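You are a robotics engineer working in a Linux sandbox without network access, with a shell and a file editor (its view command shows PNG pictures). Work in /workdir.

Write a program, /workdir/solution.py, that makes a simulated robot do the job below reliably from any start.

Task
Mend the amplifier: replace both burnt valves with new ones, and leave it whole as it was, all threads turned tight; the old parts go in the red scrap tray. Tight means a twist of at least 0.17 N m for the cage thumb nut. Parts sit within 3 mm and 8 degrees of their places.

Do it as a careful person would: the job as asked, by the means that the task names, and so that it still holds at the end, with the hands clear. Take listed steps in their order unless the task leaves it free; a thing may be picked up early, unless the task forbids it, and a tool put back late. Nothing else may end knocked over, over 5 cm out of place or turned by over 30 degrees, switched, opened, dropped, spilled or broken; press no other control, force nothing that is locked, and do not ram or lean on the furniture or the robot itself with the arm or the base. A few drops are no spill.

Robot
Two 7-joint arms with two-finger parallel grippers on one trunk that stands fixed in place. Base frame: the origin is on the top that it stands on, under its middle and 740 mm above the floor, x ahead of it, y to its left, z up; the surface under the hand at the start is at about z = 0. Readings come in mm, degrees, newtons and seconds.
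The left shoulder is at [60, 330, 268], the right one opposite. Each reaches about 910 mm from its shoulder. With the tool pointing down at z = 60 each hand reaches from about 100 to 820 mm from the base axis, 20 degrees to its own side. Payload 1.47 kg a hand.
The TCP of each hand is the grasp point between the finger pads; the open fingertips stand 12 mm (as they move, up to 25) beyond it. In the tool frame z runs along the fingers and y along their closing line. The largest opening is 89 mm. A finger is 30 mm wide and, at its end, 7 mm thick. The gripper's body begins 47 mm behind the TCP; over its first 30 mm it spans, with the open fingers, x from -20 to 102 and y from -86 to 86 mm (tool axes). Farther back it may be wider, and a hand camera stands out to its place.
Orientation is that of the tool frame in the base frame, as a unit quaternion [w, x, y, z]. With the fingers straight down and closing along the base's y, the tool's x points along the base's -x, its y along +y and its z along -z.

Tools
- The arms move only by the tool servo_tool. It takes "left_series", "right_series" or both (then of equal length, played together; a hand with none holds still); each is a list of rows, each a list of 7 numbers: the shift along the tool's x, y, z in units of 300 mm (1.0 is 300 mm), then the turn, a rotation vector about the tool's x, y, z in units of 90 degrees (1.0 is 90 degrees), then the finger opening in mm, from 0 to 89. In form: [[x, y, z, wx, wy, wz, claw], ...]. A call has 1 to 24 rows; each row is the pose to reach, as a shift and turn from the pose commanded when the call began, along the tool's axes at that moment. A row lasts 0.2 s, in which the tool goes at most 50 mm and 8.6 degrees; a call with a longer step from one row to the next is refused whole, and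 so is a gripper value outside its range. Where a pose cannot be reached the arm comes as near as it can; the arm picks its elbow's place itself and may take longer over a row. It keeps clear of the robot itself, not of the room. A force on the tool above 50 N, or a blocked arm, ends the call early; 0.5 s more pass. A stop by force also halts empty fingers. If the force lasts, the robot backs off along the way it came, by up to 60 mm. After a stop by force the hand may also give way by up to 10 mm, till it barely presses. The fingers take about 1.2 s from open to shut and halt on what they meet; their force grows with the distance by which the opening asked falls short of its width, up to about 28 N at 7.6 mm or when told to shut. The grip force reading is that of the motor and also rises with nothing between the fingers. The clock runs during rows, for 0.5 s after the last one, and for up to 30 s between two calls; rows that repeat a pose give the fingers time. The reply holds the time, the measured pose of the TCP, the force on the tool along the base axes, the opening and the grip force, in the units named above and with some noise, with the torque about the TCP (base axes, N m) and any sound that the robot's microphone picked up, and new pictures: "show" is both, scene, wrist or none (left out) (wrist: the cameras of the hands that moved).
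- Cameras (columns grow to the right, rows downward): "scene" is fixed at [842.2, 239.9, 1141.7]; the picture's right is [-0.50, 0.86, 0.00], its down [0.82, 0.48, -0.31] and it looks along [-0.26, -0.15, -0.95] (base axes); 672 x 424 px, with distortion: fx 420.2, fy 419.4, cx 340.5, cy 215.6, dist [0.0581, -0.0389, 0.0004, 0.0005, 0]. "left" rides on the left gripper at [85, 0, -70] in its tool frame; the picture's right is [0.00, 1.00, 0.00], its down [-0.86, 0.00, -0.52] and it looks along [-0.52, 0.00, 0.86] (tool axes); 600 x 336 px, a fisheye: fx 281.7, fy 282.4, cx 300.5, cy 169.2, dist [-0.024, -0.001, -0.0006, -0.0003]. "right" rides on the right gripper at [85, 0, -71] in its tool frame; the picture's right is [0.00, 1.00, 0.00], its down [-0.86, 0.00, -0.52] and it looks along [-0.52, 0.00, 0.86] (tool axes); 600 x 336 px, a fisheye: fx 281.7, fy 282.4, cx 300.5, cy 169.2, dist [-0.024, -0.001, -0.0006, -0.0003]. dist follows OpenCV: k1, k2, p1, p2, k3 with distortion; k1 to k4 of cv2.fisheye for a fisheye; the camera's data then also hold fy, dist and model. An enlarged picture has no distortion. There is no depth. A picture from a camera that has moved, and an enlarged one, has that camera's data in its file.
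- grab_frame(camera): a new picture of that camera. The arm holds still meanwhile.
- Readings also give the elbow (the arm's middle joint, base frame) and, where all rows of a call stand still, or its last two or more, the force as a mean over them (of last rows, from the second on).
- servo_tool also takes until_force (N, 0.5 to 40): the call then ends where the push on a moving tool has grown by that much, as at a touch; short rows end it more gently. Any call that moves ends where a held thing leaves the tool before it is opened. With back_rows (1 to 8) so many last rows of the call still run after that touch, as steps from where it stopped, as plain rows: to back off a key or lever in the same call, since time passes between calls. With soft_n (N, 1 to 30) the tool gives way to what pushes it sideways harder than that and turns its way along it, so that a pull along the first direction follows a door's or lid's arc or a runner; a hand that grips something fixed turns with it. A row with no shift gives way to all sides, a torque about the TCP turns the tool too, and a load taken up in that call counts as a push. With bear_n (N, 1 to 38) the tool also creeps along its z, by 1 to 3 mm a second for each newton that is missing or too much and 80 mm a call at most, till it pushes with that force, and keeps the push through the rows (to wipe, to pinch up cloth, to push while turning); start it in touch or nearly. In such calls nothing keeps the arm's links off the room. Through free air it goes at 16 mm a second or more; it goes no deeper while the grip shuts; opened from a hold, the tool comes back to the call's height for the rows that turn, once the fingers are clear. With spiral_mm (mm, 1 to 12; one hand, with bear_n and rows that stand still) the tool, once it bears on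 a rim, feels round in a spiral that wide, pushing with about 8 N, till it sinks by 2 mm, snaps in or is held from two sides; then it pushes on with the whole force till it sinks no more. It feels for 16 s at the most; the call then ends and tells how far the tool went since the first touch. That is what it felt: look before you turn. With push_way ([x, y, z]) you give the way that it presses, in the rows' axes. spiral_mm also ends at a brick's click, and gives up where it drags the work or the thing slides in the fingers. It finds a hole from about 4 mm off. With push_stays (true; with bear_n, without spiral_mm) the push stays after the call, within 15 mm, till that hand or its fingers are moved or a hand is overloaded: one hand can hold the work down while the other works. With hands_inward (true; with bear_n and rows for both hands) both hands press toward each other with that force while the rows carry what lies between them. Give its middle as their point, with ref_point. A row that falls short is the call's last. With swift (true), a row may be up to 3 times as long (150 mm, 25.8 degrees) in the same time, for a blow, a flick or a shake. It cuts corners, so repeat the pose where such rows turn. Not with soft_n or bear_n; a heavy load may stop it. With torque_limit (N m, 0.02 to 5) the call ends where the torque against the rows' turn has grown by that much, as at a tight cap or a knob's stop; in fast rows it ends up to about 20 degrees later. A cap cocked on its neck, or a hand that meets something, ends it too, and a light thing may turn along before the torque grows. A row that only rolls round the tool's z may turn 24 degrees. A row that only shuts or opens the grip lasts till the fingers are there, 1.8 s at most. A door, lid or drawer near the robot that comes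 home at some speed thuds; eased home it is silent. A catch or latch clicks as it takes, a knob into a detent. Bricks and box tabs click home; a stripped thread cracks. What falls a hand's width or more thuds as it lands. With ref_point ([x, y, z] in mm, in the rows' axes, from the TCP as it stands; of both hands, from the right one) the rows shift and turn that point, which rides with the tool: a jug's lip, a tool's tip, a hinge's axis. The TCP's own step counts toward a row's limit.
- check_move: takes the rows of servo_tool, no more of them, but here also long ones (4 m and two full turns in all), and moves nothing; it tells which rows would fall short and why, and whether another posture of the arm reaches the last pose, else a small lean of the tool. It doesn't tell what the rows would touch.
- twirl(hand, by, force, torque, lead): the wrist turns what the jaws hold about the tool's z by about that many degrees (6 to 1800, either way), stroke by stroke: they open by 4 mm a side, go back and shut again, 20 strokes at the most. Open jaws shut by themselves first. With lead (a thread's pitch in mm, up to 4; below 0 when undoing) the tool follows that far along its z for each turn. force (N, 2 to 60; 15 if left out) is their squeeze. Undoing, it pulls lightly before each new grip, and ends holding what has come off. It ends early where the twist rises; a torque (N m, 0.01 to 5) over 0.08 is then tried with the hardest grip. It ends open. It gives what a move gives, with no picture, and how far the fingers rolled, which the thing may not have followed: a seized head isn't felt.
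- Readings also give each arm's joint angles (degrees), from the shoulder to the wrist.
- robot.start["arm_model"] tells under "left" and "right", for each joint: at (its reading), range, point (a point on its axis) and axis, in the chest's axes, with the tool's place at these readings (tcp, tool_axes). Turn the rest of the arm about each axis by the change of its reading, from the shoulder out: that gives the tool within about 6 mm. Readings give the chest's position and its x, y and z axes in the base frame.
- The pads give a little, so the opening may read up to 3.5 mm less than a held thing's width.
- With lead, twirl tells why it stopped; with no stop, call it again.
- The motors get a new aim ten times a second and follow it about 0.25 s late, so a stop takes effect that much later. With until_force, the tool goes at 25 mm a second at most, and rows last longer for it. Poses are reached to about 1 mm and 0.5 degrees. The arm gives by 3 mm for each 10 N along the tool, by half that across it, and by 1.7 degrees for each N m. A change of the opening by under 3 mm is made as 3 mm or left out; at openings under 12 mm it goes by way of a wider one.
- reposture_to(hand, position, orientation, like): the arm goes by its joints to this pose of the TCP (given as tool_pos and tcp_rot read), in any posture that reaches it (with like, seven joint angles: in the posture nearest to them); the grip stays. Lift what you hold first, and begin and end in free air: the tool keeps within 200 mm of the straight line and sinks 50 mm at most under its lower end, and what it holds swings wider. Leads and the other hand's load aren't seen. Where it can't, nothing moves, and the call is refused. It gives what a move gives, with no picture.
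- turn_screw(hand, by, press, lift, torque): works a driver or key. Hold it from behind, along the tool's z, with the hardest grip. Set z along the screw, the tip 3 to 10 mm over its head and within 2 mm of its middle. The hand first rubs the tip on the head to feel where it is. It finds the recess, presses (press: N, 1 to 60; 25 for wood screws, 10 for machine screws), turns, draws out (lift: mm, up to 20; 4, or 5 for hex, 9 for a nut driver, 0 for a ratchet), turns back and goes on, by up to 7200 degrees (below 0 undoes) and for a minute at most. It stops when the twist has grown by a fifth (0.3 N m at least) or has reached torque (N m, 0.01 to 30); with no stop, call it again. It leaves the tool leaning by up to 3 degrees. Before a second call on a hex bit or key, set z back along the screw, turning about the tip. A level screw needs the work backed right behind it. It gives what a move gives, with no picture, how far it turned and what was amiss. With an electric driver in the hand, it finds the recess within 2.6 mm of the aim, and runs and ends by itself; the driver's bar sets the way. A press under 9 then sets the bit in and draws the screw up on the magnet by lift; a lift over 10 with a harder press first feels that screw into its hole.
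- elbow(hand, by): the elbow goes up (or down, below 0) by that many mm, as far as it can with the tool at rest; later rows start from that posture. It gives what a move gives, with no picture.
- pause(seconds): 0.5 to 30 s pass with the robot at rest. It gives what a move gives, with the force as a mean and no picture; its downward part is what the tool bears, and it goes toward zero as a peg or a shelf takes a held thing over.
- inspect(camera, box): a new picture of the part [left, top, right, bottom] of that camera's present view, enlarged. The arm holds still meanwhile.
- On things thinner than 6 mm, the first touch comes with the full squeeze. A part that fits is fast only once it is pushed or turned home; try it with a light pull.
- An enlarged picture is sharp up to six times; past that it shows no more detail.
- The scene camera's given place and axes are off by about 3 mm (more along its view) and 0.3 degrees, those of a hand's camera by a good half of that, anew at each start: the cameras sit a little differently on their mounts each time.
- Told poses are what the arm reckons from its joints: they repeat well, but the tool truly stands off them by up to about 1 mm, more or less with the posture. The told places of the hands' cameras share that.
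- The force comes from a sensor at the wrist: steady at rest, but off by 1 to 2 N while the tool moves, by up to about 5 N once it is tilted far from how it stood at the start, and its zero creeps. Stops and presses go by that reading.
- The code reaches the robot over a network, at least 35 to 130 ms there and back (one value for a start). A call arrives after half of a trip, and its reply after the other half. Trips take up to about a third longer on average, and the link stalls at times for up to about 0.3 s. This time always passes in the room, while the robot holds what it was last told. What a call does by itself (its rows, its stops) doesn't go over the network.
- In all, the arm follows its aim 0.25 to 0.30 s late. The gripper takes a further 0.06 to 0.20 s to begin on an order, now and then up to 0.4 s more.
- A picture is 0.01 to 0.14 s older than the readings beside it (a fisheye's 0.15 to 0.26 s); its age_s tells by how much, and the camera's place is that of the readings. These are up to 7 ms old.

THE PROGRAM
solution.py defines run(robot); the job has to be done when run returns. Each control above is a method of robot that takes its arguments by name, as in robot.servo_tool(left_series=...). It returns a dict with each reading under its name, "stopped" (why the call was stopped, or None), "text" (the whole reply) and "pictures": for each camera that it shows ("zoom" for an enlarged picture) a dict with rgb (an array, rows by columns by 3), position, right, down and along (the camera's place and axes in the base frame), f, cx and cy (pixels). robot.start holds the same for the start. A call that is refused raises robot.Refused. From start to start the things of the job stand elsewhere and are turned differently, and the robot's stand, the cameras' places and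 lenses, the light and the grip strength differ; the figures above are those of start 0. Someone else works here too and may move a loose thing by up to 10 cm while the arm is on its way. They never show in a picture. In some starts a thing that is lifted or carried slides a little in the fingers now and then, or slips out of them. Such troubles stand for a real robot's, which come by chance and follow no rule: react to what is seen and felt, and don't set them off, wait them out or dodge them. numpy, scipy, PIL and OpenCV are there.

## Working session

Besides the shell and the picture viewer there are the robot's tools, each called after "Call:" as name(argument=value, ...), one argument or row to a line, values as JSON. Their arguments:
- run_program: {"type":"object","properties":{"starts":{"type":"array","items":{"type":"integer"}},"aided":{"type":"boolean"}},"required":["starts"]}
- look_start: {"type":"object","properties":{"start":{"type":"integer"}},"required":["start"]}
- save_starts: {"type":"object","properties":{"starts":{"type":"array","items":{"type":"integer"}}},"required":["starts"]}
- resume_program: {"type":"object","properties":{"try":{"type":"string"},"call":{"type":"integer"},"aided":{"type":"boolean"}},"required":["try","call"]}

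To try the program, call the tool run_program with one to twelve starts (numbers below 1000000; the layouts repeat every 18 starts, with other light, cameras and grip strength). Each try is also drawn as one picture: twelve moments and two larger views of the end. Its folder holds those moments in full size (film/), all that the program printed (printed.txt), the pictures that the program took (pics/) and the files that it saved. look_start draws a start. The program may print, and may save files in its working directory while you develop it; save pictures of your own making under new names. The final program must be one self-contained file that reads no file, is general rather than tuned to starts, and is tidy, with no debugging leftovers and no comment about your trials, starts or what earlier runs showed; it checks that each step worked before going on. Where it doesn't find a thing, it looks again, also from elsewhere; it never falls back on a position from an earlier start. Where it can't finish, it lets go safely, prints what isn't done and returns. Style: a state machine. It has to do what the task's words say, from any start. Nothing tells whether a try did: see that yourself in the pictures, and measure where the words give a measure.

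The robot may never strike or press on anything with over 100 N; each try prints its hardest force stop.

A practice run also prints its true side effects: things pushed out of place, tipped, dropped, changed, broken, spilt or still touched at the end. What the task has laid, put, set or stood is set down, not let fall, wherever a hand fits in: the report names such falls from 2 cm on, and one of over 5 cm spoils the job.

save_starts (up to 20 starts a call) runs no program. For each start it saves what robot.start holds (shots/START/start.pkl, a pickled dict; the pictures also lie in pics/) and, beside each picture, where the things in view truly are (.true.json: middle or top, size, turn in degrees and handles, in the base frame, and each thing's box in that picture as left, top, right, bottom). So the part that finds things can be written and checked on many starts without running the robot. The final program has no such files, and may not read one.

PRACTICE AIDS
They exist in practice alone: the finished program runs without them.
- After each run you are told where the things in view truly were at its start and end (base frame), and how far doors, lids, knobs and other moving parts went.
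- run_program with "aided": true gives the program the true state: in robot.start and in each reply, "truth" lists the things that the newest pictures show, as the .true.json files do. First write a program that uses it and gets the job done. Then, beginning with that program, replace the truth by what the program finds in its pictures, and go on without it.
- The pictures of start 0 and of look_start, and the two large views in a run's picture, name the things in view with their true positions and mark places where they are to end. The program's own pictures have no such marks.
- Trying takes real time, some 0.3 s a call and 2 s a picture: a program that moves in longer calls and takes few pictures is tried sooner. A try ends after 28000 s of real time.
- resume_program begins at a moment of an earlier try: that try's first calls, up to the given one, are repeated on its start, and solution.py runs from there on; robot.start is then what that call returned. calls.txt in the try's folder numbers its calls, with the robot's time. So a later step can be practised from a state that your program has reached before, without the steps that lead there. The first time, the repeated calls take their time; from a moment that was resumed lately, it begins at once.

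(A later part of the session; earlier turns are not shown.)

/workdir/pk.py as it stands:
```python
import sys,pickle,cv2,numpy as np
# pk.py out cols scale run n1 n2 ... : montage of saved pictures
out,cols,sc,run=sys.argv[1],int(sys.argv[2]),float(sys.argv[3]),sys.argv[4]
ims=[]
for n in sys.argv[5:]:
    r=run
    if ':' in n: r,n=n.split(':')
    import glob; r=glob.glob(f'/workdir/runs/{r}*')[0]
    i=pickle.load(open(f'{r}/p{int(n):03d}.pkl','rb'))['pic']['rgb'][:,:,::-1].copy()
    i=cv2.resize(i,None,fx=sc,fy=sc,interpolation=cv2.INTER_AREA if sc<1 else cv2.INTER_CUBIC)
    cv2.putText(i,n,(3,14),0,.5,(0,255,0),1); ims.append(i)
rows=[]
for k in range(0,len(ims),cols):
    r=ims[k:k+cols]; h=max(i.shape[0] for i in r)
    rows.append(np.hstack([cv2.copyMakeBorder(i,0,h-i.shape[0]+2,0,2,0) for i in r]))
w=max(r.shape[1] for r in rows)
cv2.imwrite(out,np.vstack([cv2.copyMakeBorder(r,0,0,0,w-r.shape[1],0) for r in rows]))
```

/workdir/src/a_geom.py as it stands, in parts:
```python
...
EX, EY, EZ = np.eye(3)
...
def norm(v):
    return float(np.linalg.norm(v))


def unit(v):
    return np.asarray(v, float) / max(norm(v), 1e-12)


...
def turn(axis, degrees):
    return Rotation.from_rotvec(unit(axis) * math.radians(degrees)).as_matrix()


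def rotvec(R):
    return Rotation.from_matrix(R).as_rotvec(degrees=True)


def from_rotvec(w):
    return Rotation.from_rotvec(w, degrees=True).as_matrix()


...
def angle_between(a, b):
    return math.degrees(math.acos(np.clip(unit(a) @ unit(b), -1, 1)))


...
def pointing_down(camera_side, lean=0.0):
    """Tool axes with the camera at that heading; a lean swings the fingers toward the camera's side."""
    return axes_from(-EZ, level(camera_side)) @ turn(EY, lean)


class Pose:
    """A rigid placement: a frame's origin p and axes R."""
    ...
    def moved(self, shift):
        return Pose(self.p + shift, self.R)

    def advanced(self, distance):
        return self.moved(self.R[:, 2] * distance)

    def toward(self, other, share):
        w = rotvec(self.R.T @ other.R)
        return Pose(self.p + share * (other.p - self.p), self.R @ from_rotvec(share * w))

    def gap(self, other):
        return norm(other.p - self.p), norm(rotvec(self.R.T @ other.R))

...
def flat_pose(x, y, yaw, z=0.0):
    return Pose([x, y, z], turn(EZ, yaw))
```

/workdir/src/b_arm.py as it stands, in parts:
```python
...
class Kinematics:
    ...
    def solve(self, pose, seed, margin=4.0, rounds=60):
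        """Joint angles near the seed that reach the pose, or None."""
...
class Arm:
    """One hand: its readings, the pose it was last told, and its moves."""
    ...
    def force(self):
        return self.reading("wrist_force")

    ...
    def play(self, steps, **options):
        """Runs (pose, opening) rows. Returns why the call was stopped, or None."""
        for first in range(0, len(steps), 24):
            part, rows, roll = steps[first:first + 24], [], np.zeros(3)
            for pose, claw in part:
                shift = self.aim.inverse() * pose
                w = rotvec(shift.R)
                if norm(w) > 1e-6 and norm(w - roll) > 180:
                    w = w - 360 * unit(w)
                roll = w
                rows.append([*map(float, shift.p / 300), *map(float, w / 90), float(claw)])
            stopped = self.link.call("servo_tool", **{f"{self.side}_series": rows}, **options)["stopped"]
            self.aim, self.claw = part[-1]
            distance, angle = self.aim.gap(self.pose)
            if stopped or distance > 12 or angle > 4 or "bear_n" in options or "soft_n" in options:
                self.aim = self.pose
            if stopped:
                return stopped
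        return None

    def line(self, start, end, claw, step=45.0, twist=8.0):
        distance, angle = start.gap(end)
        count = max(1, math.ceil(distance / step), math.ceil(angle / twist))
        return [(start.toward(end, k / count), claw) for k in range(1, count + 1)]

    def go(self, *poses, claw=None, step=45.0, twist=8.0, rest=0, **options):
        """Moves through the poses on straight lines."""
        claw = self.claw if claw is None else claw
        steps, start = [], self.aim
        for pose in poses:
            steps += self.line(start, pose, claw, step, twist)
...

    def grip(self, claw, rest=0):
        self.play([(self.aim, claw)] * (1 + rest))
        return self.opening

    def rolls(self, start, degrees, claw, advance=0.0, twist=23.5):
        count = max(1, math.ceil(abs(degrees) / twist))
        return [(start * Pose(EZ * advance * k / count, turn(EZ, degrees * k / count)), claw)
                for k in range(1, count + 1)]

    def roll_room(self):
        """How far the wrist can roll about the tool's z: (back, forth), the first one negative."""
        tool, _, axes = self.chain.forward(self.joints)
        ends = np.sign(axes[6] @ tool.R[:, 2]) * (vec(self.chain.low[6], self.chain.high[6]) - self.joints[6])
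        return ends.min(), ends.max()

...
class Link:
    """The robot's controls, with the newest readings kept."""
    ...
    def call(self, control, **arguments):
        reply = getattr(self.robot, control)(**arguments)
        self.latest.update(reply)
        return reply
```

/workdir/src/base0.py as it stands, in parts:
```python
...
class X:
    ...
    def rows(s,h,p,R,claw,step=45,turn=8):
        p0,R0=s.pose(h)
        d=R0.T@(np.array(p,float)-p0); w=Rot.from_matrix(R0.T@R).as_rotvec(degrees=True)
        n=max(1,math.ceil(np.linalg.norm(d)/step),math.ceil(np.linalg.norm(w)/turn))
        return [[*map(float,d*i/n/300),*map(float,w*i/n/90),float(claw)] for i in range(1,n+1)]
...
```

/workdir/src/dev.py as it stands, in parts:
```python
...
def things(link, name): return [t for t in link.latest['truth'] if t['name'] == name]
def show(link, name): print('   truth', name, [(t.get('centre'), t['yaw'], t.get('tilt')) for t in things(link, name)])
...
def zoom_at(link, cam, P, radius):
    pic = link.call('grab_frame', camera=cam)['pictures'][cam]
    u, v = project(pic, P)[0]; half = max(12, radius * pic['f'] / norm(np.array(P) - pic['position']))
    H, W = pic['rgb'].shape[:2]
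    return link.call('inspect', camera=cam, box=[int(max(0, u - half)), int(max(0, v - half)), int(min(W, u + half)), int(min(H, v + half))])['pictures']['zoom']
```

View /workdir/v/a.png

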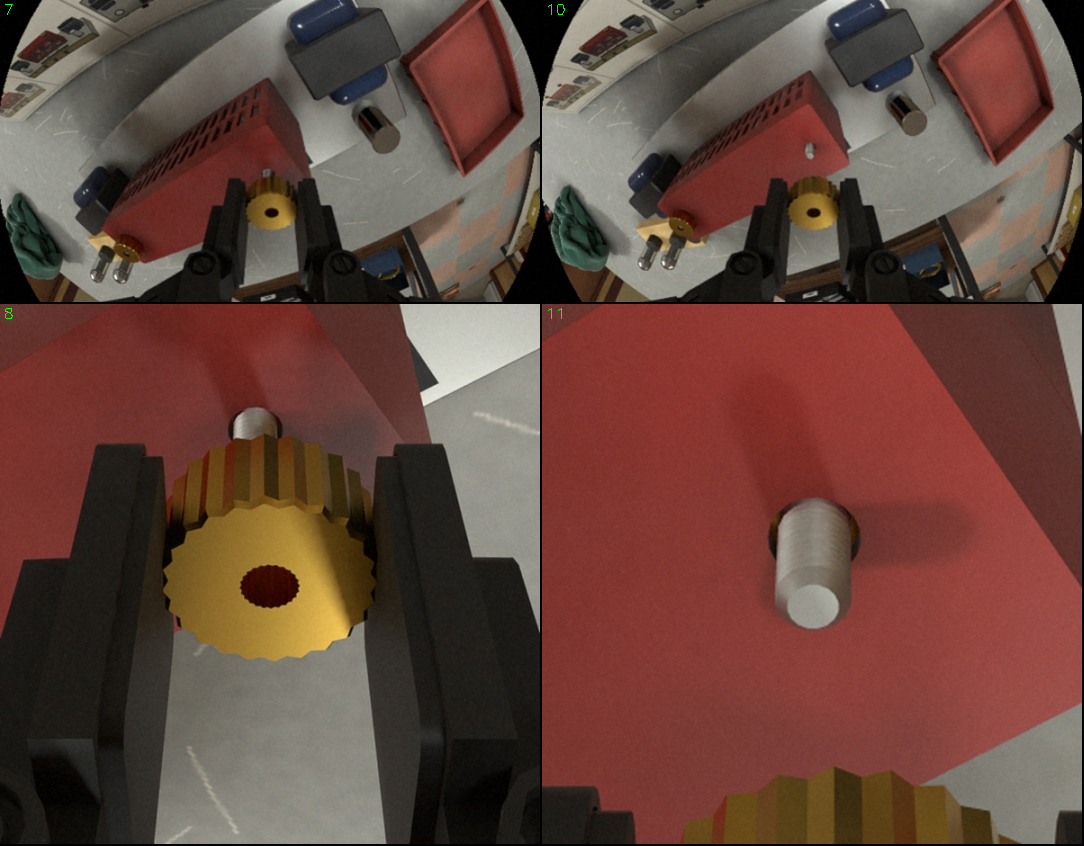

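```bash
cd /workdir
python3 - <<'E'
import re
s=open('/workdir/src/b_arm.py').read()
old=s[s.index("            stopped = self.link.call(\"servo_tool\""):s.index("    def line(self")]
new='''            stopped = self.link.call("servo_tool", **{f"{self.side}_series": rows}, **options)["stopped"]
            way = [self.aim] + [pose for pose, _ in part]
            self.aim, self.claw = part[-1]
            distance, angle = self.aim.gap(self.pose)
            if stopped and "row's line" in stopped:
                self.aim = self.nearest_on(way)
            elif stopped or distance > 15 or angle > 5 or "bear_n" in options:
                self.aim = self.pose
            if stopped:
                return stopped
        return None

    def nearest_on(self, way):
        """The pose on a chain of rows that is nearest to the measured one."""
        here = self.pose
        poses = [a.toward(b, share) for a, b in zip(way, way[1:]) for share in np.linspace(0, 1, 41)]
        return min(poses, key=lambda pose: math.hypot(*pose.gap(here)))

'''
s=s.replace(old,new)
s=s.replace('''    def grip(self, claw''','''    def course(self, goal, joints=None, start=None):
        """Poses along a straight way to the goal, rolling the way round that the wrist allows, or None."""
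        start = start or self.aim
        axis = np.cross(start.R[:, 2], goal.R[:, 2])
        swing = unit(axis) * angle_between(start.R[:, 2], goal.R[:, 2])
        roll = rotvec((from_rotvec(swing) @ start.R).T @ goal.R)[2]
        for twist in (roll, roll - math.copysign(360, roll)):
            upright = norm(swing) < 1
            turning = abs(twist) / 22 if upright else (abs(twist) + norm(swing)) / 8.3
            count = max(1, math.ceil(norm(goal.p - start.p) / 45), math.ceil(turning))
            poses = [Pose(start.p + s * (goal.p - start.p), from_rotvec(s * swing) @ start.R @ turn(EZ, s * twist))
                     for s in np.arange(1, count + 1) / count]
            reached = self.joints if joints is None else joints
            for pose in poses[-1::-2][::-1]:
                reached = self.chain.solve(pose, reached)
                if reached is None:
                    break
            else:
                return poses, reached
        return None

    def travel(self, goal, claw=None):
        course = self.course(goal)
        return self.play([(pose, self.claw if claw is None else claw) for pose in course[0]])

    def settle(self, goal, within=0.3, tries=3):
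        """Trims the aim until the measured pose is the goal."""
        for _ in range(tries):
            here = self.pose
            distance, angle = here.gap(goal)
            if distance < within and angle < 0.3:
                break
            self.go(Pose(self.aim.p + goal.p - here.p, goal.R @ here.R.T @ self.aim.R))

    def grip(self, claw''')
open('/workdir/src/b_arm.py','w').write(s)
E
cat >> src/dev.py <<'E'
def ck(link, name, arms, **v):
    pickle.dump({'n': link.n, 'arms': [(a.aim.p, a.aim.R, a.claw) for a in arms], 'v': v}, open(f'ck_{name}.pkl', 'wb')); print('== checkpoint', name, 'call', link.n)
def restore(link, path, arms):
    d = pickle.load(open('/workdir/runs/' + path, 'rb')); link.n = d['n']
    for a, (p, R, c) in zip(arms, d['arms']): a.aim = Pose(p, R); a.claw = c
    return d['v']

E
cat > src/e5.py <<'E'
def unscrew(link, L, n):
    L.travel(Pose([n[0], n[1], 215], pointing_down(L.aim.yaw if L.aim.p[2] < 300 else 0)), claw=34)
    lo, hi = L.roll_room()
    L.play(L.rolls(L.aim, hi - 6, 34))
    top = Pose([n[0], n[1], 170], L.aim.R)
    L.go(top); L.settle(top)
    for k in range(10):
        a = L.roll_room()[0] + 4 if k == 0 else a
        start = L.aim
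        st = [(start, 10)] + L.rolls(start, a, 10, advance=1.0 * a / 360)
        end = st[-1][0]
        if k >= 5:
            L.play(st + [(end.advanced(-3), 10)] * 3)
            if L.force[2] > -2: break
            L.play([(end, 10), (end, 33)] + L.rolls(end, -a, 33))
        else:
            L.play(st)
            L.play([(end, 33)] + L.rolls(end, -a, 33))
    print('strokes', k + 1, a)
    L.go(L.aim.advanced(-15), step=8)

def run(robot):
    link = Link(robot); L, R = Arm(link, 'left'), Arm(link, 'right')
    cage = things(link, 'valve cage')[0]; yaw = cage['yaw']
    A = flat_pose(*cage['centre'][:2], yaw)
    nuts = sorted([np.array(t['centre']) for t in things(link, 'cage thumb nut')], key=lambda p: -p[1])
    L.travel(Pose([A.p[0] + 20, A.p[1], 330], pointing_down(yaw - 90)))
    link.call('grab_frame', camera='left')
    zoom_at(link, 'left', A([0, 0, 80]), 190)
    for i, n in enumerate(nuts):
        for side in (0, 120, -120):
            L.travel(Pose([n[0], n[1], 215], pointing_down(side)), claw=60)
            zoom_at(link, 'left', n, 22)
        unscrew(link, L, n)
        spot = A([140 * (1 - 2 * i), 0, 0])
        L.travel(Pose([spot[0], spot[1], L.aim.p[2]], pointing_down(yaw - 90 if i else yaw - 90)))
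        zoom_at(link, 'left', A([140 * (1 - 2 * i), 0, 100]), 70)
        L.go(Pose([spot[0], spot[1], 150], L.aim.R))
        L.go(Pose([spot[0], spot[1], 110], L.aim.R), step=5, until_force=3)
        L.grip(40)
        L.go(Pose([spot[0], spot[1], 215], L.aim.R))
        zoom_at(link, 'left', A([140 * (1 - 2 * i), 0, 100]), 50); show(link, 'cage thumb nut')
        ck(link, f'nut{i}', (L, R), A=(A.p, A.R))
    L.travel(Pose(A([0, 0, 215]), pointing_down(yaw)), claw=75)
    zoom_at(link, 'left', A([0, 0, 140]), 110)
    L.go(Pose(A([0, 0, 135]), L.aim.R)); L.grip(30)
    link.call('grab_frame', camera='left')
    L.go(Pose(A([0, 0, 155]), L.aim.R), step=6)
    L.go(Pose(A([0, 0, 260]), L.aim.R), step=25)
    zoom_at(link, 'left', L.pose.p, 110); show(link, 'valve cage')
    zoom_at(link, 'scene', A([0, 0, 150]), 200)
    L.travel(Pose([400, -50, 260], pointing_down(90)))
    L.go(Pose([400, -50, 100], L.aim.R)); L.go(Pose([400, -50, 70], L.aim.R), step=5, until_force=3)
    L.grip(75); L.go(Pose([400, -50, 260], L.aim.R))
    ck(link, 'cage', (L, R), A=(A.p, A.R))
    L.travel(Pose(A([0, 0, 260]), pointing_down(yaw - 90)))
    zoom_at(link, 'left', A([0, 0, 90]), 110); show(link, 'valve cage')
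E
cat src/a_geom.py src/b_arm.py src/dev.py src/e5.py > solution.py
```

```text
(no output)
```

Call:
run_program(
  starts=[17],
  aided=true,
)

```text
start 17: the program crashed; ended at 0 s after 1 calls; force stops 0; side effects: none; picture: runs/008_start17/film.png
truly, at the start (base frame, mm): amplifier chassis middle [658.0, 166.0, 77.0], turned 92.0 degrees; valve cage middle [651.0, 166.0, 96.0], turned 92.0 degrees; new valve middle [578.0, -137.0, 15.0], turned -7.0 degrees; new valve middle [690.0, -87.0, 15.0], turned -8.0 degrees; cage thumb nut middle [653.0, 98.0, 149.0], turned 92.0 degrees; cage thumb nut middle [649.0, 234.0, 149.0], turned 92.0 degrees; burnt valve middle [652.0, 140.0, 84.0], turned 92.0 degrees; burnt valve middle [650.0, 192.0, 84.0], turned 92.0 degrees; red scrap tray top [674.0, 464.0, 3.0], turned 98.0 degrees; amplifier leaflet middle [278.0, 229.0, 133.0], turned 96.0 degrees; green band t-shirt middle [461.0, -444.0, 46.0], its own corners (two of the hem, then the upper outer ends) [[363.0, -401.0, 2.0], [395.0, -420.0, 1.0], [365.0, -484.0, 30.0], [365.0, -469.0, 4.0]], the middle of its top edge [520.0, -465.0, 79.0], 13% lying open; orange jack plug middle [398.0, 546.0, 16.0], turned 1.0 degrees; orange jack plug middle [364.0, 546.0, 16.0], turned 0.0 degrees; blue jack plug middle [324.0, 546.0, 16.0], turned 178.0 degrees; blue jack plug middle [290.0, 546.0, 16.0], turned 1.0 degrees; pink jack plug middle [250.0, 546.0, 16.0], turned 178.0 degrees
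truly, at the end (base frame, mm): amplifier chassis middle [658.0, 166.0, 77.0], turned 92.0 degrees; valve cage middle [651.0, 166.0, 96.0], turned 92.0 degrees; new valve middle [578.0, -137.0, 15.0], turned -7.0 degrees; new valve middle [690.0, -87.0, 15.0], turned -8.0 degrees; cage thumb nut middle [653.0, 98.0, 149.0], turned 92.0 degrees; cage thumb nut middle [649.0, 234.0, 149.0], turned 92.0 degrees; burnt valve middle [652.0, 140.0, 84.0], turned 92.0 degrees; burnt valve middle [650.0, 192.0, 84.0], turned 92.0 degrees; red scrap tray top [674.0, 464.0, 3.0], turned 98.0 degrees; amplifier leaflet middle [278.0, 229.0, 133.0], turned 96.0 degrees; green band t-shirt middle [461.0, -444.0, 46.0], its own corners (two of the hem, then the upper outer ends) [[363.0, -401.0, 2.0], [395.0, -420.0, 1.0], [365.0, -484.0, 30.0], [365.0, -469.0, 4.0]], the middle of its top edge [520.0, -465.0, 79.0], 13% lying open; orange jack plug middle [398.0, 546.0, 16.0], turned 1.0 degrees; orange jack plug middle [364.0, 546.0, 16.0], turned 0.0 degrees; blue jack plug middle [324.0, 546.0, 16.0], turned 178.0 degrees; blue jack plug middle [290.0, 546.0, 16.0], turned 1.0 degrees; pink jack plug middle [250.0, 546.0, 16.0], turned 178.0 degrees
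Traceback (most recent call last):
  File "solution.py", line 374, in run
    L.travel(Pose([A.p[0] + 20, A.p[1], 330], pointing_down(yaw - 90)))
    ~~~~~~~~^^^^^^^^^^^^^^^^^^^^^^^^^^^^^^^^^^^^^^^^^^^^^^^^^^^^^^^^^^^
  File "solution.py", line 249, in travel
    return self.play([(pose, self.claw if claw is None else claw) for pose in course[0]])
           ~~~~~~~~~^^^^^^^^^^^^^^^^^^^^^^^^^^^^^^^^^^^^^^^^^^^^^^^^^^^^^^^^^^^^^^^^^^^^^
  File "solution.py", line 194, in play
    stopped = self.link.call("servo_tool", **{f"{self.side}_series": rows}, **options)["stopped"]
              ~~~~~~~~~~~~~~^^^^^^^^^^^^^^^^^^^^^^^^^^^^^^^^^^^^^^^^^^^^^^^^^^^^^^^^^^
  File "solution.py", line 301, in _traced
    r = _call(self, control, **k)
  File "solution.py", line 291, in call
    reply = getattr(self.robot, control)(**arguments)
Refused: row 1 steps farther than a row can; nothing moved
```

```bash
cd /workdir; python3 - <<'E'
s=open('/workdir/src/b_arm.py').read()
s=s.replace('''            upright = norm(swing) < 1
            turning = abs(twist) / 22 if upright else (abs(twist) + norm(swing)) / 8.3
''','''            turning = abs(twist) / 20 + norm(swing) / 10
''')
s=s.replace("for pose in course[0]])","for pose in course[0]], swift=True)")
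open('/workdir/src/b_arm.py','w').write(s)
E
cat src/a_geom.py src/b_arm.py src/dev.py src/e5.py > solution.py
```

```text
(no output)
```

Call:
run_program(
  starts=[17],
  aided=true,
)

```text
start 17: the program ran to its end; ended at 177 s after 98 calls; force stops 0; side effects: none; picture: runs/009_start17/film.png
truly, at the start (base frame, mm): amplifier chassis middle [658.0, 166.0, 77.0], turned 92.0 degrees; valve cage middle [651.0, 166.0, 96.0], turned 92.0 degrees; new valve middle [578.0, -137.0, 15.0], turned -7.0 degrees; new valve middle [690.0, -87.0, 15.0], turned -8.0 degrees; cage thumb nut middle [653.0, 98.0, 149.0], turned 92.0 degrees; cage thumb nut middle [649.0, 234.0, 149.0], turned 92.0 degrees; burnt valve middle [652.0, 140.0, 84.0], turned 92.0 degrees; burnt valve middle [650.0, 192.0, 84.0], turned 92.0 degrees; red scrap tray top [674.0, 464.0, 3.0], turned 98.0 degrees; amplifier leaflet middle [278.0, 229.0, 133.0], turned 96.0 degrees; green band t-shirt middle [461.0, -444.0, 46.0], its own corners (two of the hem, then the upper outer ends) [[363.0, -401.0, 2.0], [395.0, -420.0, 1.0], [365.0, -484.0, 30.0], [365.0, -469.0, 4.0]], the middle of its top edge [520.0, -465.0, 79.0], 13% lying open; orange jack plug middle [398.0, 546.0, 16.0], turned 1.0 degrees; orange jack plug middle [364.0, 546.0, 16.0], turned 0.0 degrees; blue jack plug middle [324.0, 546.0, 16.0], turned 178.0 degrees; blue jack plug middle [290.0, 546.0, 16.0], turned 1.0 degrees; pink jack plug middle [250.0, 546.0, 16.0], turned 178.0 degrees
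truly, at the end (base frame, mm): amplifier chassis middle [658.0, 166.0, 77.0], turned 92.0 degrees; valve cage middle [399.0, -50.0, 46.0], turned 90.0 degrees; new valve middle [578.0, -137.0, 15.0], turned -7.0 degrees; new valve middle [690.0, -87.0, 15.0], turned -8.0 degrees; cage thumb nut middle [662.0, 26.0, 106.0], turned 137.0 degrees; cage thumb nut middle [648.0, 305.0, 111.0], turned 114.0 degrees; burnt valve middle [652.0, 140.0, 84.0], turned 92.0 degrees; burnt valve middle [650.0, 192.0, 84.0], turned 92.0 degrees; red scrap tray top [674.0, 464.0, 3.0], turned 98.0 degrees; green band t-shirt middle [461.0, -444.0, 46.0], its own corners (two of the hem, then the upper outer ends) [[363.0, -401.0, 2.0], [395.0, -420.0, 1.0], [365.0, -484.0, 30.0], [365.0, -469.0, 4.0]], the middle of its top edge [520.0, -465.0, 79.0], 13% lying open; valve block middle [630.0, -130.0, 12.0], turned 90.0 degrees; red scrap tray middle [674.0, 464.0, 15.0], turned 98.0 degrees; amplifier leaflet middle [267.0, 232.0, 133.0], turned 93.0 degrees
ed pose now lies on the row's line, as far along as the tool got
#75 t=156.9 (+1.2 real 3.2) servo_ l[1] [655.7, 25.6, 134.8] F[0.4, 0.1, 0.4] T[-0.03, 0.06, 0.01] op 40.0/0.1 j7 9.3
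#76 t=157.9 (+1.0 real 1.9) servo_ l[2] [655.9, 26.3, 214.8] F[0.3, 0.0, -0.4] T[0.0, 0.04, -0.01] op 40.0/0.1 j7 12.8
#77 t=157.9 (+0.0 real 1.5) grab_f left
#78 t=157.9 (+0.0 real 1.1) inspec left
   truth cage thumb nut [([662.0, 26.0, 106.0], 137.0, 0), ([648.0, 305.0, 111.0], 114.0, 27)]
== checkpoint nut1 call 78
#79 t=159.6 (+1.7 real 2.3) servo_ l[5] [651.0, 165.7, 215.1] F[-0.1, 0.0, 0.8] T[-0.01, -0.03, -0.01] op 74.8/0.1 j7 81.6
#80 t=159.6 (+0.0 real 1.5) grab_f left
#81 t=159.6 (+0.0 real 1.2) inspec left
#82 t=160.8 (+1.2 real 1.8) servo_ l[2] [650.6, 166.1, 135.3] F[0.3, -0.1, 0.2] T[0.0, 0.04, 0.0] op 74.8/0.0 j7 78.4
#83 t=162.2 (+1.4 real 3.6) servo_ l[1] [650.6, 166.1, 135.2] F[0.1, 0.0, 0.6] T[0.0, 0.03, -0.01] op 52.1/27.9 j7 78.4
#84 t=162.2 (+0.0 real 1.2) grab_f left
#85 t=163.7 (+1.5 real 4.4) servo_ l[4] [651.1, 165.5, 154.9] F[0.4, 0.0, -1.8] T[-0.02, 0.06, -0.01] op 52.1/27.8 j7 79.3
#86 t=165.3 (+1.6 real 3.2) servo_ l[5] [650.6, 165.8, 260.1] F[0.3, 0.3, -2.0] T[-0.04, 0.04, 0.0] op 52.1/27.7 j7 83.4
#87 t=165.3 (+0.0 real 1.2) grab_f left
#88 t=165.3 (+0.0 real 1.2) inspec left
   truth valve cage [([651.0, 166.0, 221.0], 92.0, 0)]
#89 t=165.3 (+0.0 real 0.9) grab_f scene
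#90 t=165.3 (+0.0 real 0.9) inspec scene
#91 t=167.7 (+2.4 real 5.7) servo_ l[8] [399.3, -49.7, 260.5] F[0.6, 0.2, -2.0] T[-0.03, 0.07, -0.01] op 52.1/28.0 j7 106.0
#92 t=169.3 (+1.6 real 4.6) servo_ l[4] [400.2, -49.9, 99.4] F[0.8, 0.5, -1.6] T[-0.04, 0.05, -0.03] op 52.1/28.1 j7 99.4
#93 t=170.8 (+1.5 real 4.4) servo_ l[6] [399.7, -50.3, 87.5] F[0.4, 0.1, -1.8] T[-0.02, 0.06, -0.01] op 52.1/28.1 j7 99.2 stopped in row 5 (left hand): the force on the tool changed by as much as was asked; the commanded pose now lies on the row's line, as far along as the tool got
#94 t=172.0 (+1.2 real 2.3) servo_ l[1] [399.8, -50.3, 88.7] F[0.4, 0.1, 0.1] T[-0.01, 0.07, -0.01] op 75.6/0.1 j7 98.7
#95 t=173.4 (+1.4 real 2.4) servo_ l[4] [399.1, -49.6, 261.0] F[0.1, -0.5, -0.1] T[0.06, 0.03, -0.01] op 75.6/0.0 j7 105.4
== checkpoint cage call 95
#96 t=176.4 (+3.0 real 4.7) servo_ l[8] [650.2, 165.6, 260.7] F[0.4, 0.1, 0.3] T[-0.02, 0.05, -0.01] op 75.6/0.0 j7 -1.5
#97 t=176.4 (+0.0 real 1.2) grab_f left
#98 t=176.4 (+0.0 real 1.1) inspec left
   truth valve cage [([399.0, -50.0, 46.0], 90.0, 0)]
```

```bash
cd /workdir; cut -c1-175 runs/009_start17/printed.txt | head -82 | grep -v "grab_f"
```

```text
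#1 t=2.7 (+2.7 real 4.6) servo_ l[10] [670.7, 165.4, 329.4] F[-0.1, 0.1, 0.4] T[-0.02, -0.02, 0.01] op 88.8/0.2 j7 3.8
#4 t=2.7 (+0.0 real 1.1) inspec left
#5 t=4.2 (+1.5 real 2.5) servo_ l[4] [648.7, 233.4, 214.6] F[0.2, -0.3, 0.3] T[0.02, 0.04, 0.0] op 59.9/0.1 j7 -11.5
#7 t=4.2 (+0.0 real 1.1) inspec left
#8 t=6.2 (+2.0 real 2.8) servo_ l[6] [648.7, 233.2, 215.1] F[0.0, -0.1, 0.0] T[0.02, 0.0, 0.0] op 59.9/0.0 j7 101.0
#10 t=6.2 (+0.0 real 1.0) inspec left
#11 t=9.5 (+3.3 real 5.4) servo_ l[12] [649.6, 233.6, 214.6] F[0.0, 0.1, 0.3] T[-0.02, -0.01, -0.01] op 59.9/0.1 j7 -123.5
#13 t=9.5 (+0.0 real 0.9) inspec left
#14 t=10.8 (+1.3 real 2.3) servo_ l[1] [649.7, 234.0, 214.7] F[-0.1, 0.2, 0.2] T[-0.03, -0.02, 0.0] op 33.9/0.2 j7 -123.4
#15 t=11.9 (+1.1 real 1.4) servo_ l[2] [649.8, 233.9, 214.7] F[0.0, 0.2, 0.1] T[-0.03, 0.0, -0.01] op 33.9/0.1 j7 -165.7
#16 t=12.8 (+0.9 real 2.1) servo_ l[1] [649.0, 234.3, 170.2] F[0.1, 0.1, 0.0] T[-0.01, 0.02, 0.0] op 33.9/0.1 j7 -167.6
#17 t=13.6 (+0.8 real 1.4) servo_ l[1] [648.9, 234.2, 170.1] F[0.2, 0.1, 0.3] T[-0.02, 0.03, 0.01] op 33.9/0.1 j7 -167.6
#18 t=17.9 (+4.3 real 18.8) servo_ l[16] [649.2, 233.9, 171.3] F[0.0, 1.1, 2.2] T[-0.02, 0.03, 0.03] op 23.2/27.9 j7 149.9
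#19 t=22.0 (+4.1 real 8.4) servo_ l[16] [648.8, 233.4, 171.0] F[0.1, 0.0, 0.5] T[-0.01, 0.0, 0.0] op 33.3/0.0 j7 -167.6
#20 t=26.4 (+4.4 real 15.7) servo_ l[16] [648.9, 234.1, 172.0] F[-0.6, 3.4, 0.0] T[-0.11, 0.06, -0.01] op 24.9/28.2 j7 149.9
#21 t=30.4 (+4.0 real 7.6) servo_ l[16] [649.2, 233.8, 171.9] F[0.4, -0.3, -0.1] T[0.04, 0.05, 0.0] op 32.8/0.0 j7 -167.9
#22 t=34.9 (+4.5 real 18.2) servo_ l[16] [649.1, 233.9, 172.9] F[-0.2, 3.3, 0.3] T[-0.01, 0.04, -0.03] op 23.2/27.8 j7 150.1
#23 t=38.9 (+4.0 real 7.6) servo_ l[16] [648.8, 233.4, 172.1] F[0.0, 0.0, 0.5] T[0.0, 0.0, 0.0] op 33.3/0.0 j7 -167.8
#24 t=43.3 (+4.4 real 14.0) servo_ l[16] [649.0, 233.9, 173.9] F[-0.3, 3.2, 0.2] T[0.0, 0.03, -0.02] op 24.9/28.1 j7 150.0
#25 t=47.3 (+4.0 real 7.1) servo_ l[16] [648.8, 232.7, 173.1] F[0.0, 0.2, 0.5] T[-0.03, 0.02, -0.01] op 32.8/0.1 j7 -167.9
#26 t=51.5 (+4.2 real 19.0) servo_ l[16] [649.1, 233.8, 174.4] F[0.1, 3.5, 0.0] T[-0.01, 0.03, -0.02] op 23.2/27.9 j7 149.8
#27 t=55.7 (+4.2 real 8.3) servo_ l[16] [648.9, 233.5, 174.6] F[0.3, 0.2, 0.6] T[-0.01, 0.03, 0.0] op 33.3/0.1 j7 -167.8
#28 t=60.7 (+5.0 real 16.4) servo_ l[19] [648.8, 234.0, 175.0] F[2.3, 3.9, -5.4] T[-0.03, -0.02, -0.01] op 24.9/27.8 j7 149.9
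#29 t=65.1 (+4.4 real 8.0) servo_ l[17] [649.0, 232.9, 175.3] F[0.3, 0.1, 0.3] T[-0.02, 0.05, 0.0] op 32.8/0.0 j7 -168.1
#30 t=70.0 (+4.9 real 17.9) servo_ l[19] [649.2, 233.3, 179.0] F[0.1, 0.7, -0.3] T[-0.03, 0.0, -0.01] op 23.2/27.5 j7 149.9
strokes 7 -338.6
#31 t=71.0 (+1.0 real 3.0) servo_ l[2] [648.9, 233.6, 194.3] F[0.3, 0.2, -0.3] T[-0.04, 0.03, -0.01] op 23.2/27.6 j7 150.4
#32 t=73.4 (+2.4 real 6.4) servo_ l[9] [646.0, 305.0, 193.7] F[0.2, 0.1, -0.3] T[-0.03, 0.04, 0.0] op 23.2/28.1 j7 -18.1
#34 t=73.4 (+0.0 real 1.2) inspec left
#35 t=74.5 (+1.1 real 2.8) servo_ l[1] [646.2, 305.7, 149.5] F[0.1, 0.2, -0.3] T[-0.03, 0.03, 0.0] op 23.2/28.4 j7 -19.5
#36 t=76.0 (+1.5 real 5.1) servo_ l[8] [646.8, 305.5, 135.4] F[-0.2, 0.4, 0.7] T[-0.04, 0.03, -0.01] op 23.2/27.9 j7 -19.8 stopped in row 5 (left hand): the force on the tool 
#37 t=77.3 (+1.3 real 3.3) servo_ l[1] [645.7, 305.6, 135.5] F[0.1, 0.1, 0.2] T[-0.01, 0.01, -0.01] op 40.3/0.1 j7 -19.8
#38 t=78.3 (+1.0 real 1.6) servo_ l[2] [646.3, 305.7, 215.4] F[0.2, 0.2, -0.1] T[-0.04, 0.03, 0.0] op 40.3/0.1 j7 -16.7
#40 t=78.3 (+0.0 real 1.2) inspec left
   truth cage thumb nut [([653.0, 98.0, 149.0], 92.0, 0), ([648.0, 305.0, 111.0], 114.0, 27)]
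== checkpoint nut0 call 40
#41 t=80.0 (+1.7 real 2.7) servo_ l[5] [653.1, 97.6, 215.2] F[0.3, 0.0, 0.1] T[0.0, 0.03, 0.0] op 60.5/0.0 j7 3.0
#43 t=80.0 (+0.0 real 1.0) inspec left
#44 t=82.0 (+2.0 real 3.3) servo_ l[6] [652.9, 97.6, 214.8] F[0.1, 0.2, 0.2] T[-0.04, 0.02, 0.0] op 60.5/0.0 j7 117.1
#46 t=82.0 (+0.0 real 1.1) inspec left
#47 t=85.4 (+3.4 real 4.9) servo_ l[12] [653.0, 97.2, 215.6] F[0.3, 0.3, 0.3] T[-0.06, 0.04, 0.0] op 60.5/0.0 j7 -111.0
#49 t=85.4 (+0.0 real 0.9) inspec left
#50 t=86.9 (+1.5 real 2.2) servo_ l[1] [653.1, 97.4, 215.4] F[0.0, 0.1, 0.1] T[-0.03, 0.0, -0.01] op 34.4/0.1 j7 -110.9
#51 t=88.1 (+1.2 real 2.3) servo_ l[3] [652.7, 97.7, 214.9] F[0.6, 0.4, 0.3] T[-0.06, 0.09, -0.01] op 34.4/0.0 j7 -166.1
#52 t=89.7 (+1.6 real 2.8) servo_ l[1] [653.1, 97.2, 170.6] F[0.1, 0.4, -0.2] T[-0.06, 0.01, 0.01] op 34.4/0.1 j7 -166.2
#53 t=91.4 (+1.7 real 2.3) servo_ l[1] [652.7, 98.2, 169.6] F[0.4, -0.1, 0.2] T[0.0, 0.05, -0.01] op 34.4/0.1 j7 -166.6
#54 t=92.2 (+0.8 real 1.2) servo_ l[1] [652.7, 98.1, 169.6] F[0.1, 0.2, 0.1] T[-0.05, 0.02, -0.01] op 34.4/0.1 j7 -166.8
#55 t=93.0 (+0.8 real 1.4) servo_ l[1] [653.7, 98.6, 170.1] F[0.3, 0.1, 0.0] T[-0.03, 0.04, -0.01] op 34.4/0.1 j7 -166.3
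#56 t=97.4 (+4.4 real 18.0) servo_ l[16] [653.9, 97.7, 171.6] F[1.8, -1.7, 0.1] T[-0.06, 0.03, 0.02] op 24.9/27.5 j7 153.1
#57 t=101.6 (+4.2 real 8.4) servo_ l[16] [653.6, 98.6, 171.3] F[0.3, 0.2, 0.1] T[-0.03, 0.04, -0.01] op 32.8/0.0 j7 -166.9
#58 t=106.0 (+4.4 real 19.5) servo_ l[16] [653.8, 97.8, 172.1] F[2.2, -2.0, 0.2] T[-0.01, 0.11, -0.02] op 23.2/28.0 j7 153.1
#59 t=110.0 (+4.0 real 8.1) servo_ l[16] [653.7, 98.1, 172.2] F[-0.3, -0.3, 0.0] T[0.01, -0.04, -0.01] op 33.3/0.1 j7 -167.0
#60 t=114.2 (+4.2 real 16.4) servo_ l[16] [653.7, 97.7, 173.5] F[1.6, -2.6, 0.0] T[0.04, 0.07, -0.02] op 24.9/27.8 j7 153.4
#61 t=118.5 (+4.3 real 8.8) servo_ l[16] [653.4, 98.1, 173.7] F[0.1, 0.5, -0.2] T[-0.09, 0.02, -0.01] op 32.8/0.2 j7 -167.3
#62 t=122.9 (+4.4 real 19.8) servo_ l[16] [653.2, 98.1, 174.3] F[-0.4, 0.4, 2.4] T[-0.01, 0.06, -0.01] op 23.2/28.1 j7 153.2
#63 t=127.1 (+4.2 real 9.0) servo_ l[16] [653.2, 98.5, 173.9] F[0.6, 0.5, 0.1] T[-0.08, 0.08, -0.01] op 33.3/0.1 j7 -167.3
#64 t=131.3 (+4.2 real 16.0) servo_ l[16] [653.1, 98.1, 174.8] F[-0.4, 0.3, 0.1] T[0.02, 0.04, -0.01] op 24.9/27.7 j7 153.2
#65 t=135.5 (+4.2 real 8.1) servo_ l[16] [653.1, 98.4, 174.7] F[0.6, 0.1, 0.1] T[-0.01, 0.1, 0.0] op 32.8/0.0 j7 -167.2
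#66 t=140.5 (+5.0 real 20.5) servo_ l[19] [653.4, 98.0, 175.6] F[1.1, 0.1, -7.5] T[0.01, 0.0, 0.01] op 23.2/27.7 j7 153.3
#67 t=144.9 (+4.4 real 9.0) servo_ l[17] [653.8, 98.1, 176.1] F[0.2, 0.1, -0.1] T[-0.02, 0.03, 0.0] op 33.3/0.0 j7 -167.4
#68 t=149.9 (+5.0 real 17.9) servo_ l[19] [653.4, 98.1, 179.2] F[0.3, 0.1, -0.3] T[-0.03, 0.04, -0.01] op 24.9/28.0 j7 153.3
strokes 7 -337.3
#69 t=150.9 (+1.0 real 3.1) servo_ l[2] [653.3, 99.1, 194.5] F[0.3, -0.2, -0.3] T[0.02, 0.04, -0.01] op 24.9/28.2 j7 153.8
#70 t=153.2 (+2.3 real 5.8) servo_ l[8] [655.9, 26.0, 194.9] F[0.2, 0.5, -0.1] T[-0.08, 0.03, -0.01] op 24.9/28.3 j7 11.1
#72 t=153.2 (+0.0 real 1.2) inspec left
#73 t=154.1 (+0.9 real 2.1) servo_ l[1] [655.6, 26.3, 151.1] F[0.0, 0.3, 0.0] T[-0.04, 0.02, 0.0] op 24.9/28.2 j7 9.5
#74 t=155.7 (+1.6 real 4.3) servo_ l[8] [655.7, 25.7, 134.8] F[0.6, 0.3, 0.6] T[-0.02, 0.07, 0.0] op 24.9/28.0 j7 9.3 stopped in row 5 (left hand): the force on the tool chang
#75 t=156.9 (+1.2 real 3.2) servo_ l[1] [655.7, 25.6, 134.8] F[0.4, 0.1, 0.4] T[-0.03, 0.06, 0.01] op 40.0/0.1 j7 9.3
#76 t=157.9 (+1.0 real 1.9) servo_ l[2] [655.9, 26.3, 214.8] F[0.3, 0.0, -0.4] T[0.0, 0.04, -0.01] op 40.0/0.1 j7 12.8
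#78 t=157.9 (+0.0 real 1.1) inspec left
```

View /workdir/runs/009_start17/film.png

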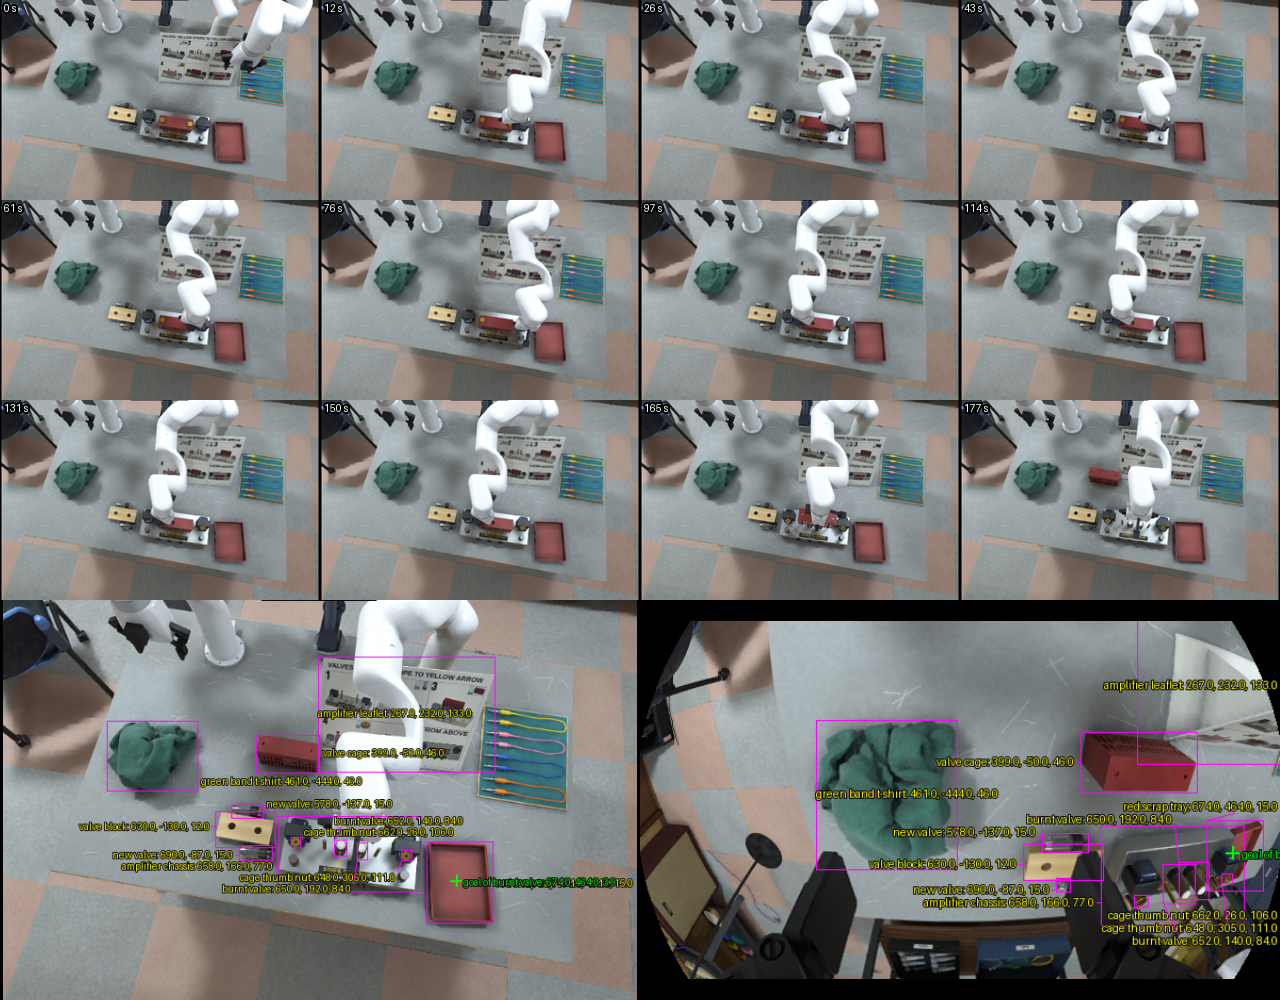

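```bash
cd /workdir; python3 pk.py v/a.png 3 0.75 009 4 34 40 81 88 98
```

```text
(no output)
```

View /workdir/v/a.png

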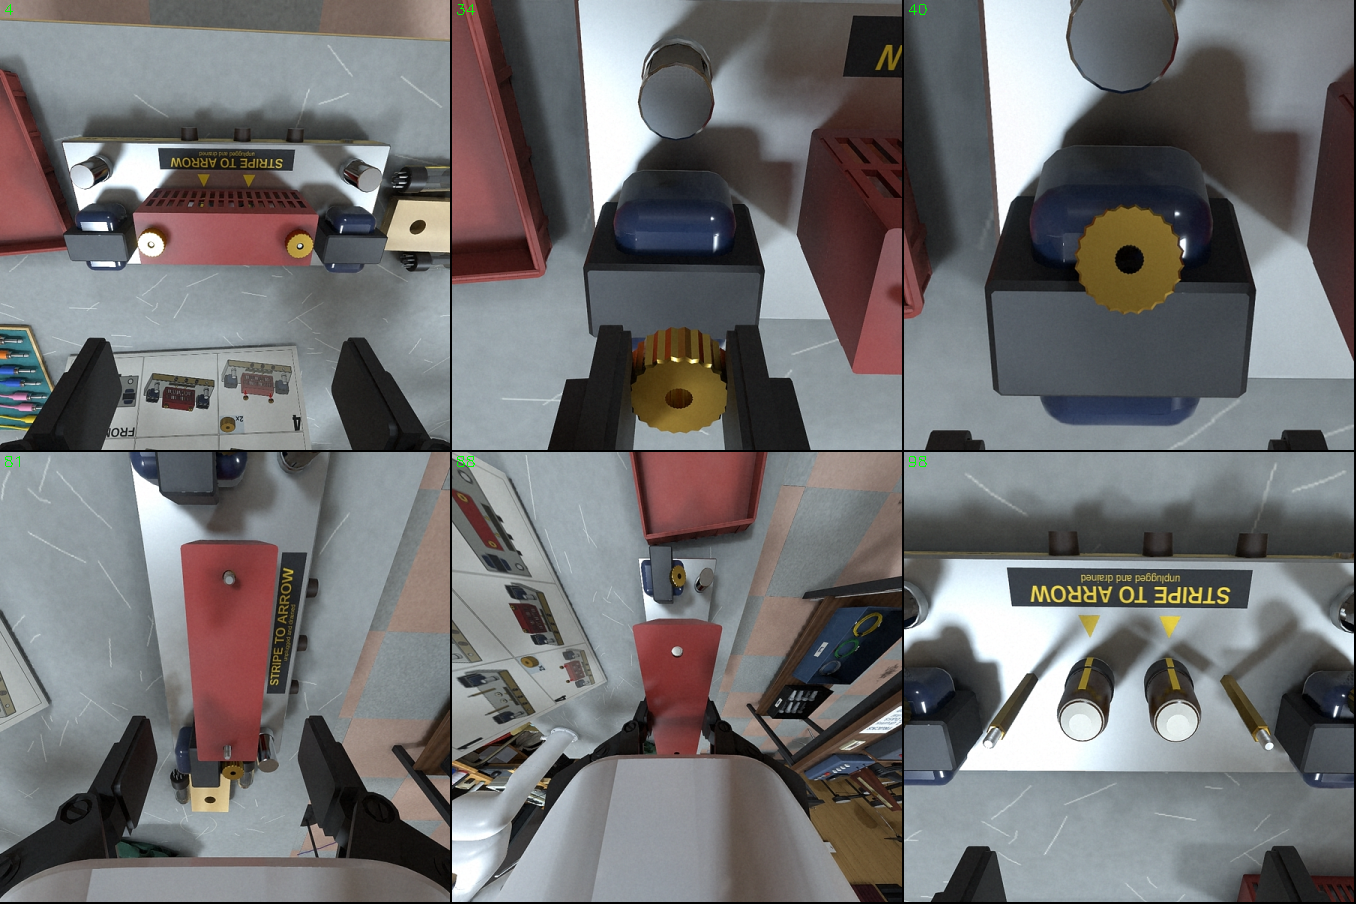

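```bash
cd /workdir
cat > src/e6.py <<'E'
def run(robot):
    link = Link(robot); L, R = Arm(link, 'left'), Arm(link, 'right')
    A = Pose(*restore(link, '009_start17/ck_cage.pkl', (L, R))['A']); yaw = A.yaw
    R.travel(Pose([430, -260, 330], pointing_down(180)))
    for i, s in enumerate((26, -26)):
        L.travel(Pose(A([s, 0, 200]), pointing_down(yaw if i == 0 else yaw + 180)), claw=46)
        zoom_at(link, 'left', A([s, 0, 90]), 60)
        top = Pose(A([s, 0, 116]), L.aim.R)
        L.go(top); L.settle(top, tries=1)
        L.grip(15)
        for k in range(8):
            L.go(L.aim.advanced(-3), rest=1)
            if L.pose.p[2] > 130: break
        link.call('grab_frame', camera='left'); show(link, 'burnt valve'); show(link, 'amplifier chassis')
        L.go(Pose(A([s, 0, 260]), L.aim.R))
        zoom_at(link, 'left', L.pose.advanced(30).p, 50)
        if i == 0:
            L.travel(Pose([540, -60, 300], pointing_down(45)))
            for pos, lean in (([480, -190, 230], 60), ([470, -180, 130], 90)):
                R.travel(Pose(pos, pointing_down(65, lean)))
                zoom_at(link, 'right', L.pose.advanced(45).p, 45)
            R.travel(Pose([430, -260, 330], pointing_down(0)))
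        tray = things(link, 'red scrap tray'); 
        T = flat_pose(674, 464, 98)
        L.travel(Pose(T([0, 0, 260]), pointing_down(-45)))
        Rr = pointing_down(-45, 55)
        g = Pose(T([40 * (1 - 2 * i), 0, 3 + 60]), Rr).advanced(-32)
        L.travel(g.moved([0, 0, 40]))
        L.go(g); L.go(g.moved([0, 0, -45]), step=5, until_force=2)
        link.call('grab_frame', camera='left')
        L.grip(50); L.go(L.aim.advanced(-70)); L.go(L.aim.moved([0, 0, 150]))
        link.call('grab_frame', camera='left'); show(link, 'burnt valve')
    ck(link, 'empty', (L, R), A=(A.p, A.R))
    for side in (yaw - 90, yaw):
        L.travel(Pose(A([0, 0, 260]), pointing_down(side)), claw=80)
        zoom_at(link, 'left', A([0, 0, 90]), 110)
        L.travel(Pose(A([26, 0, 150]), pointing_down(side)), claw=60 if side == yaw else 30)
        zoom_at(link, 'left', A([26, 0, 53]), 25)
        L.travel(Pose(A([0, 0, 260]), pointing_down(side)))
E
cat src/a_geom.py src/b_arm.py src/dev.py src/e6.py > solution.py
```

```text
(no output)
```

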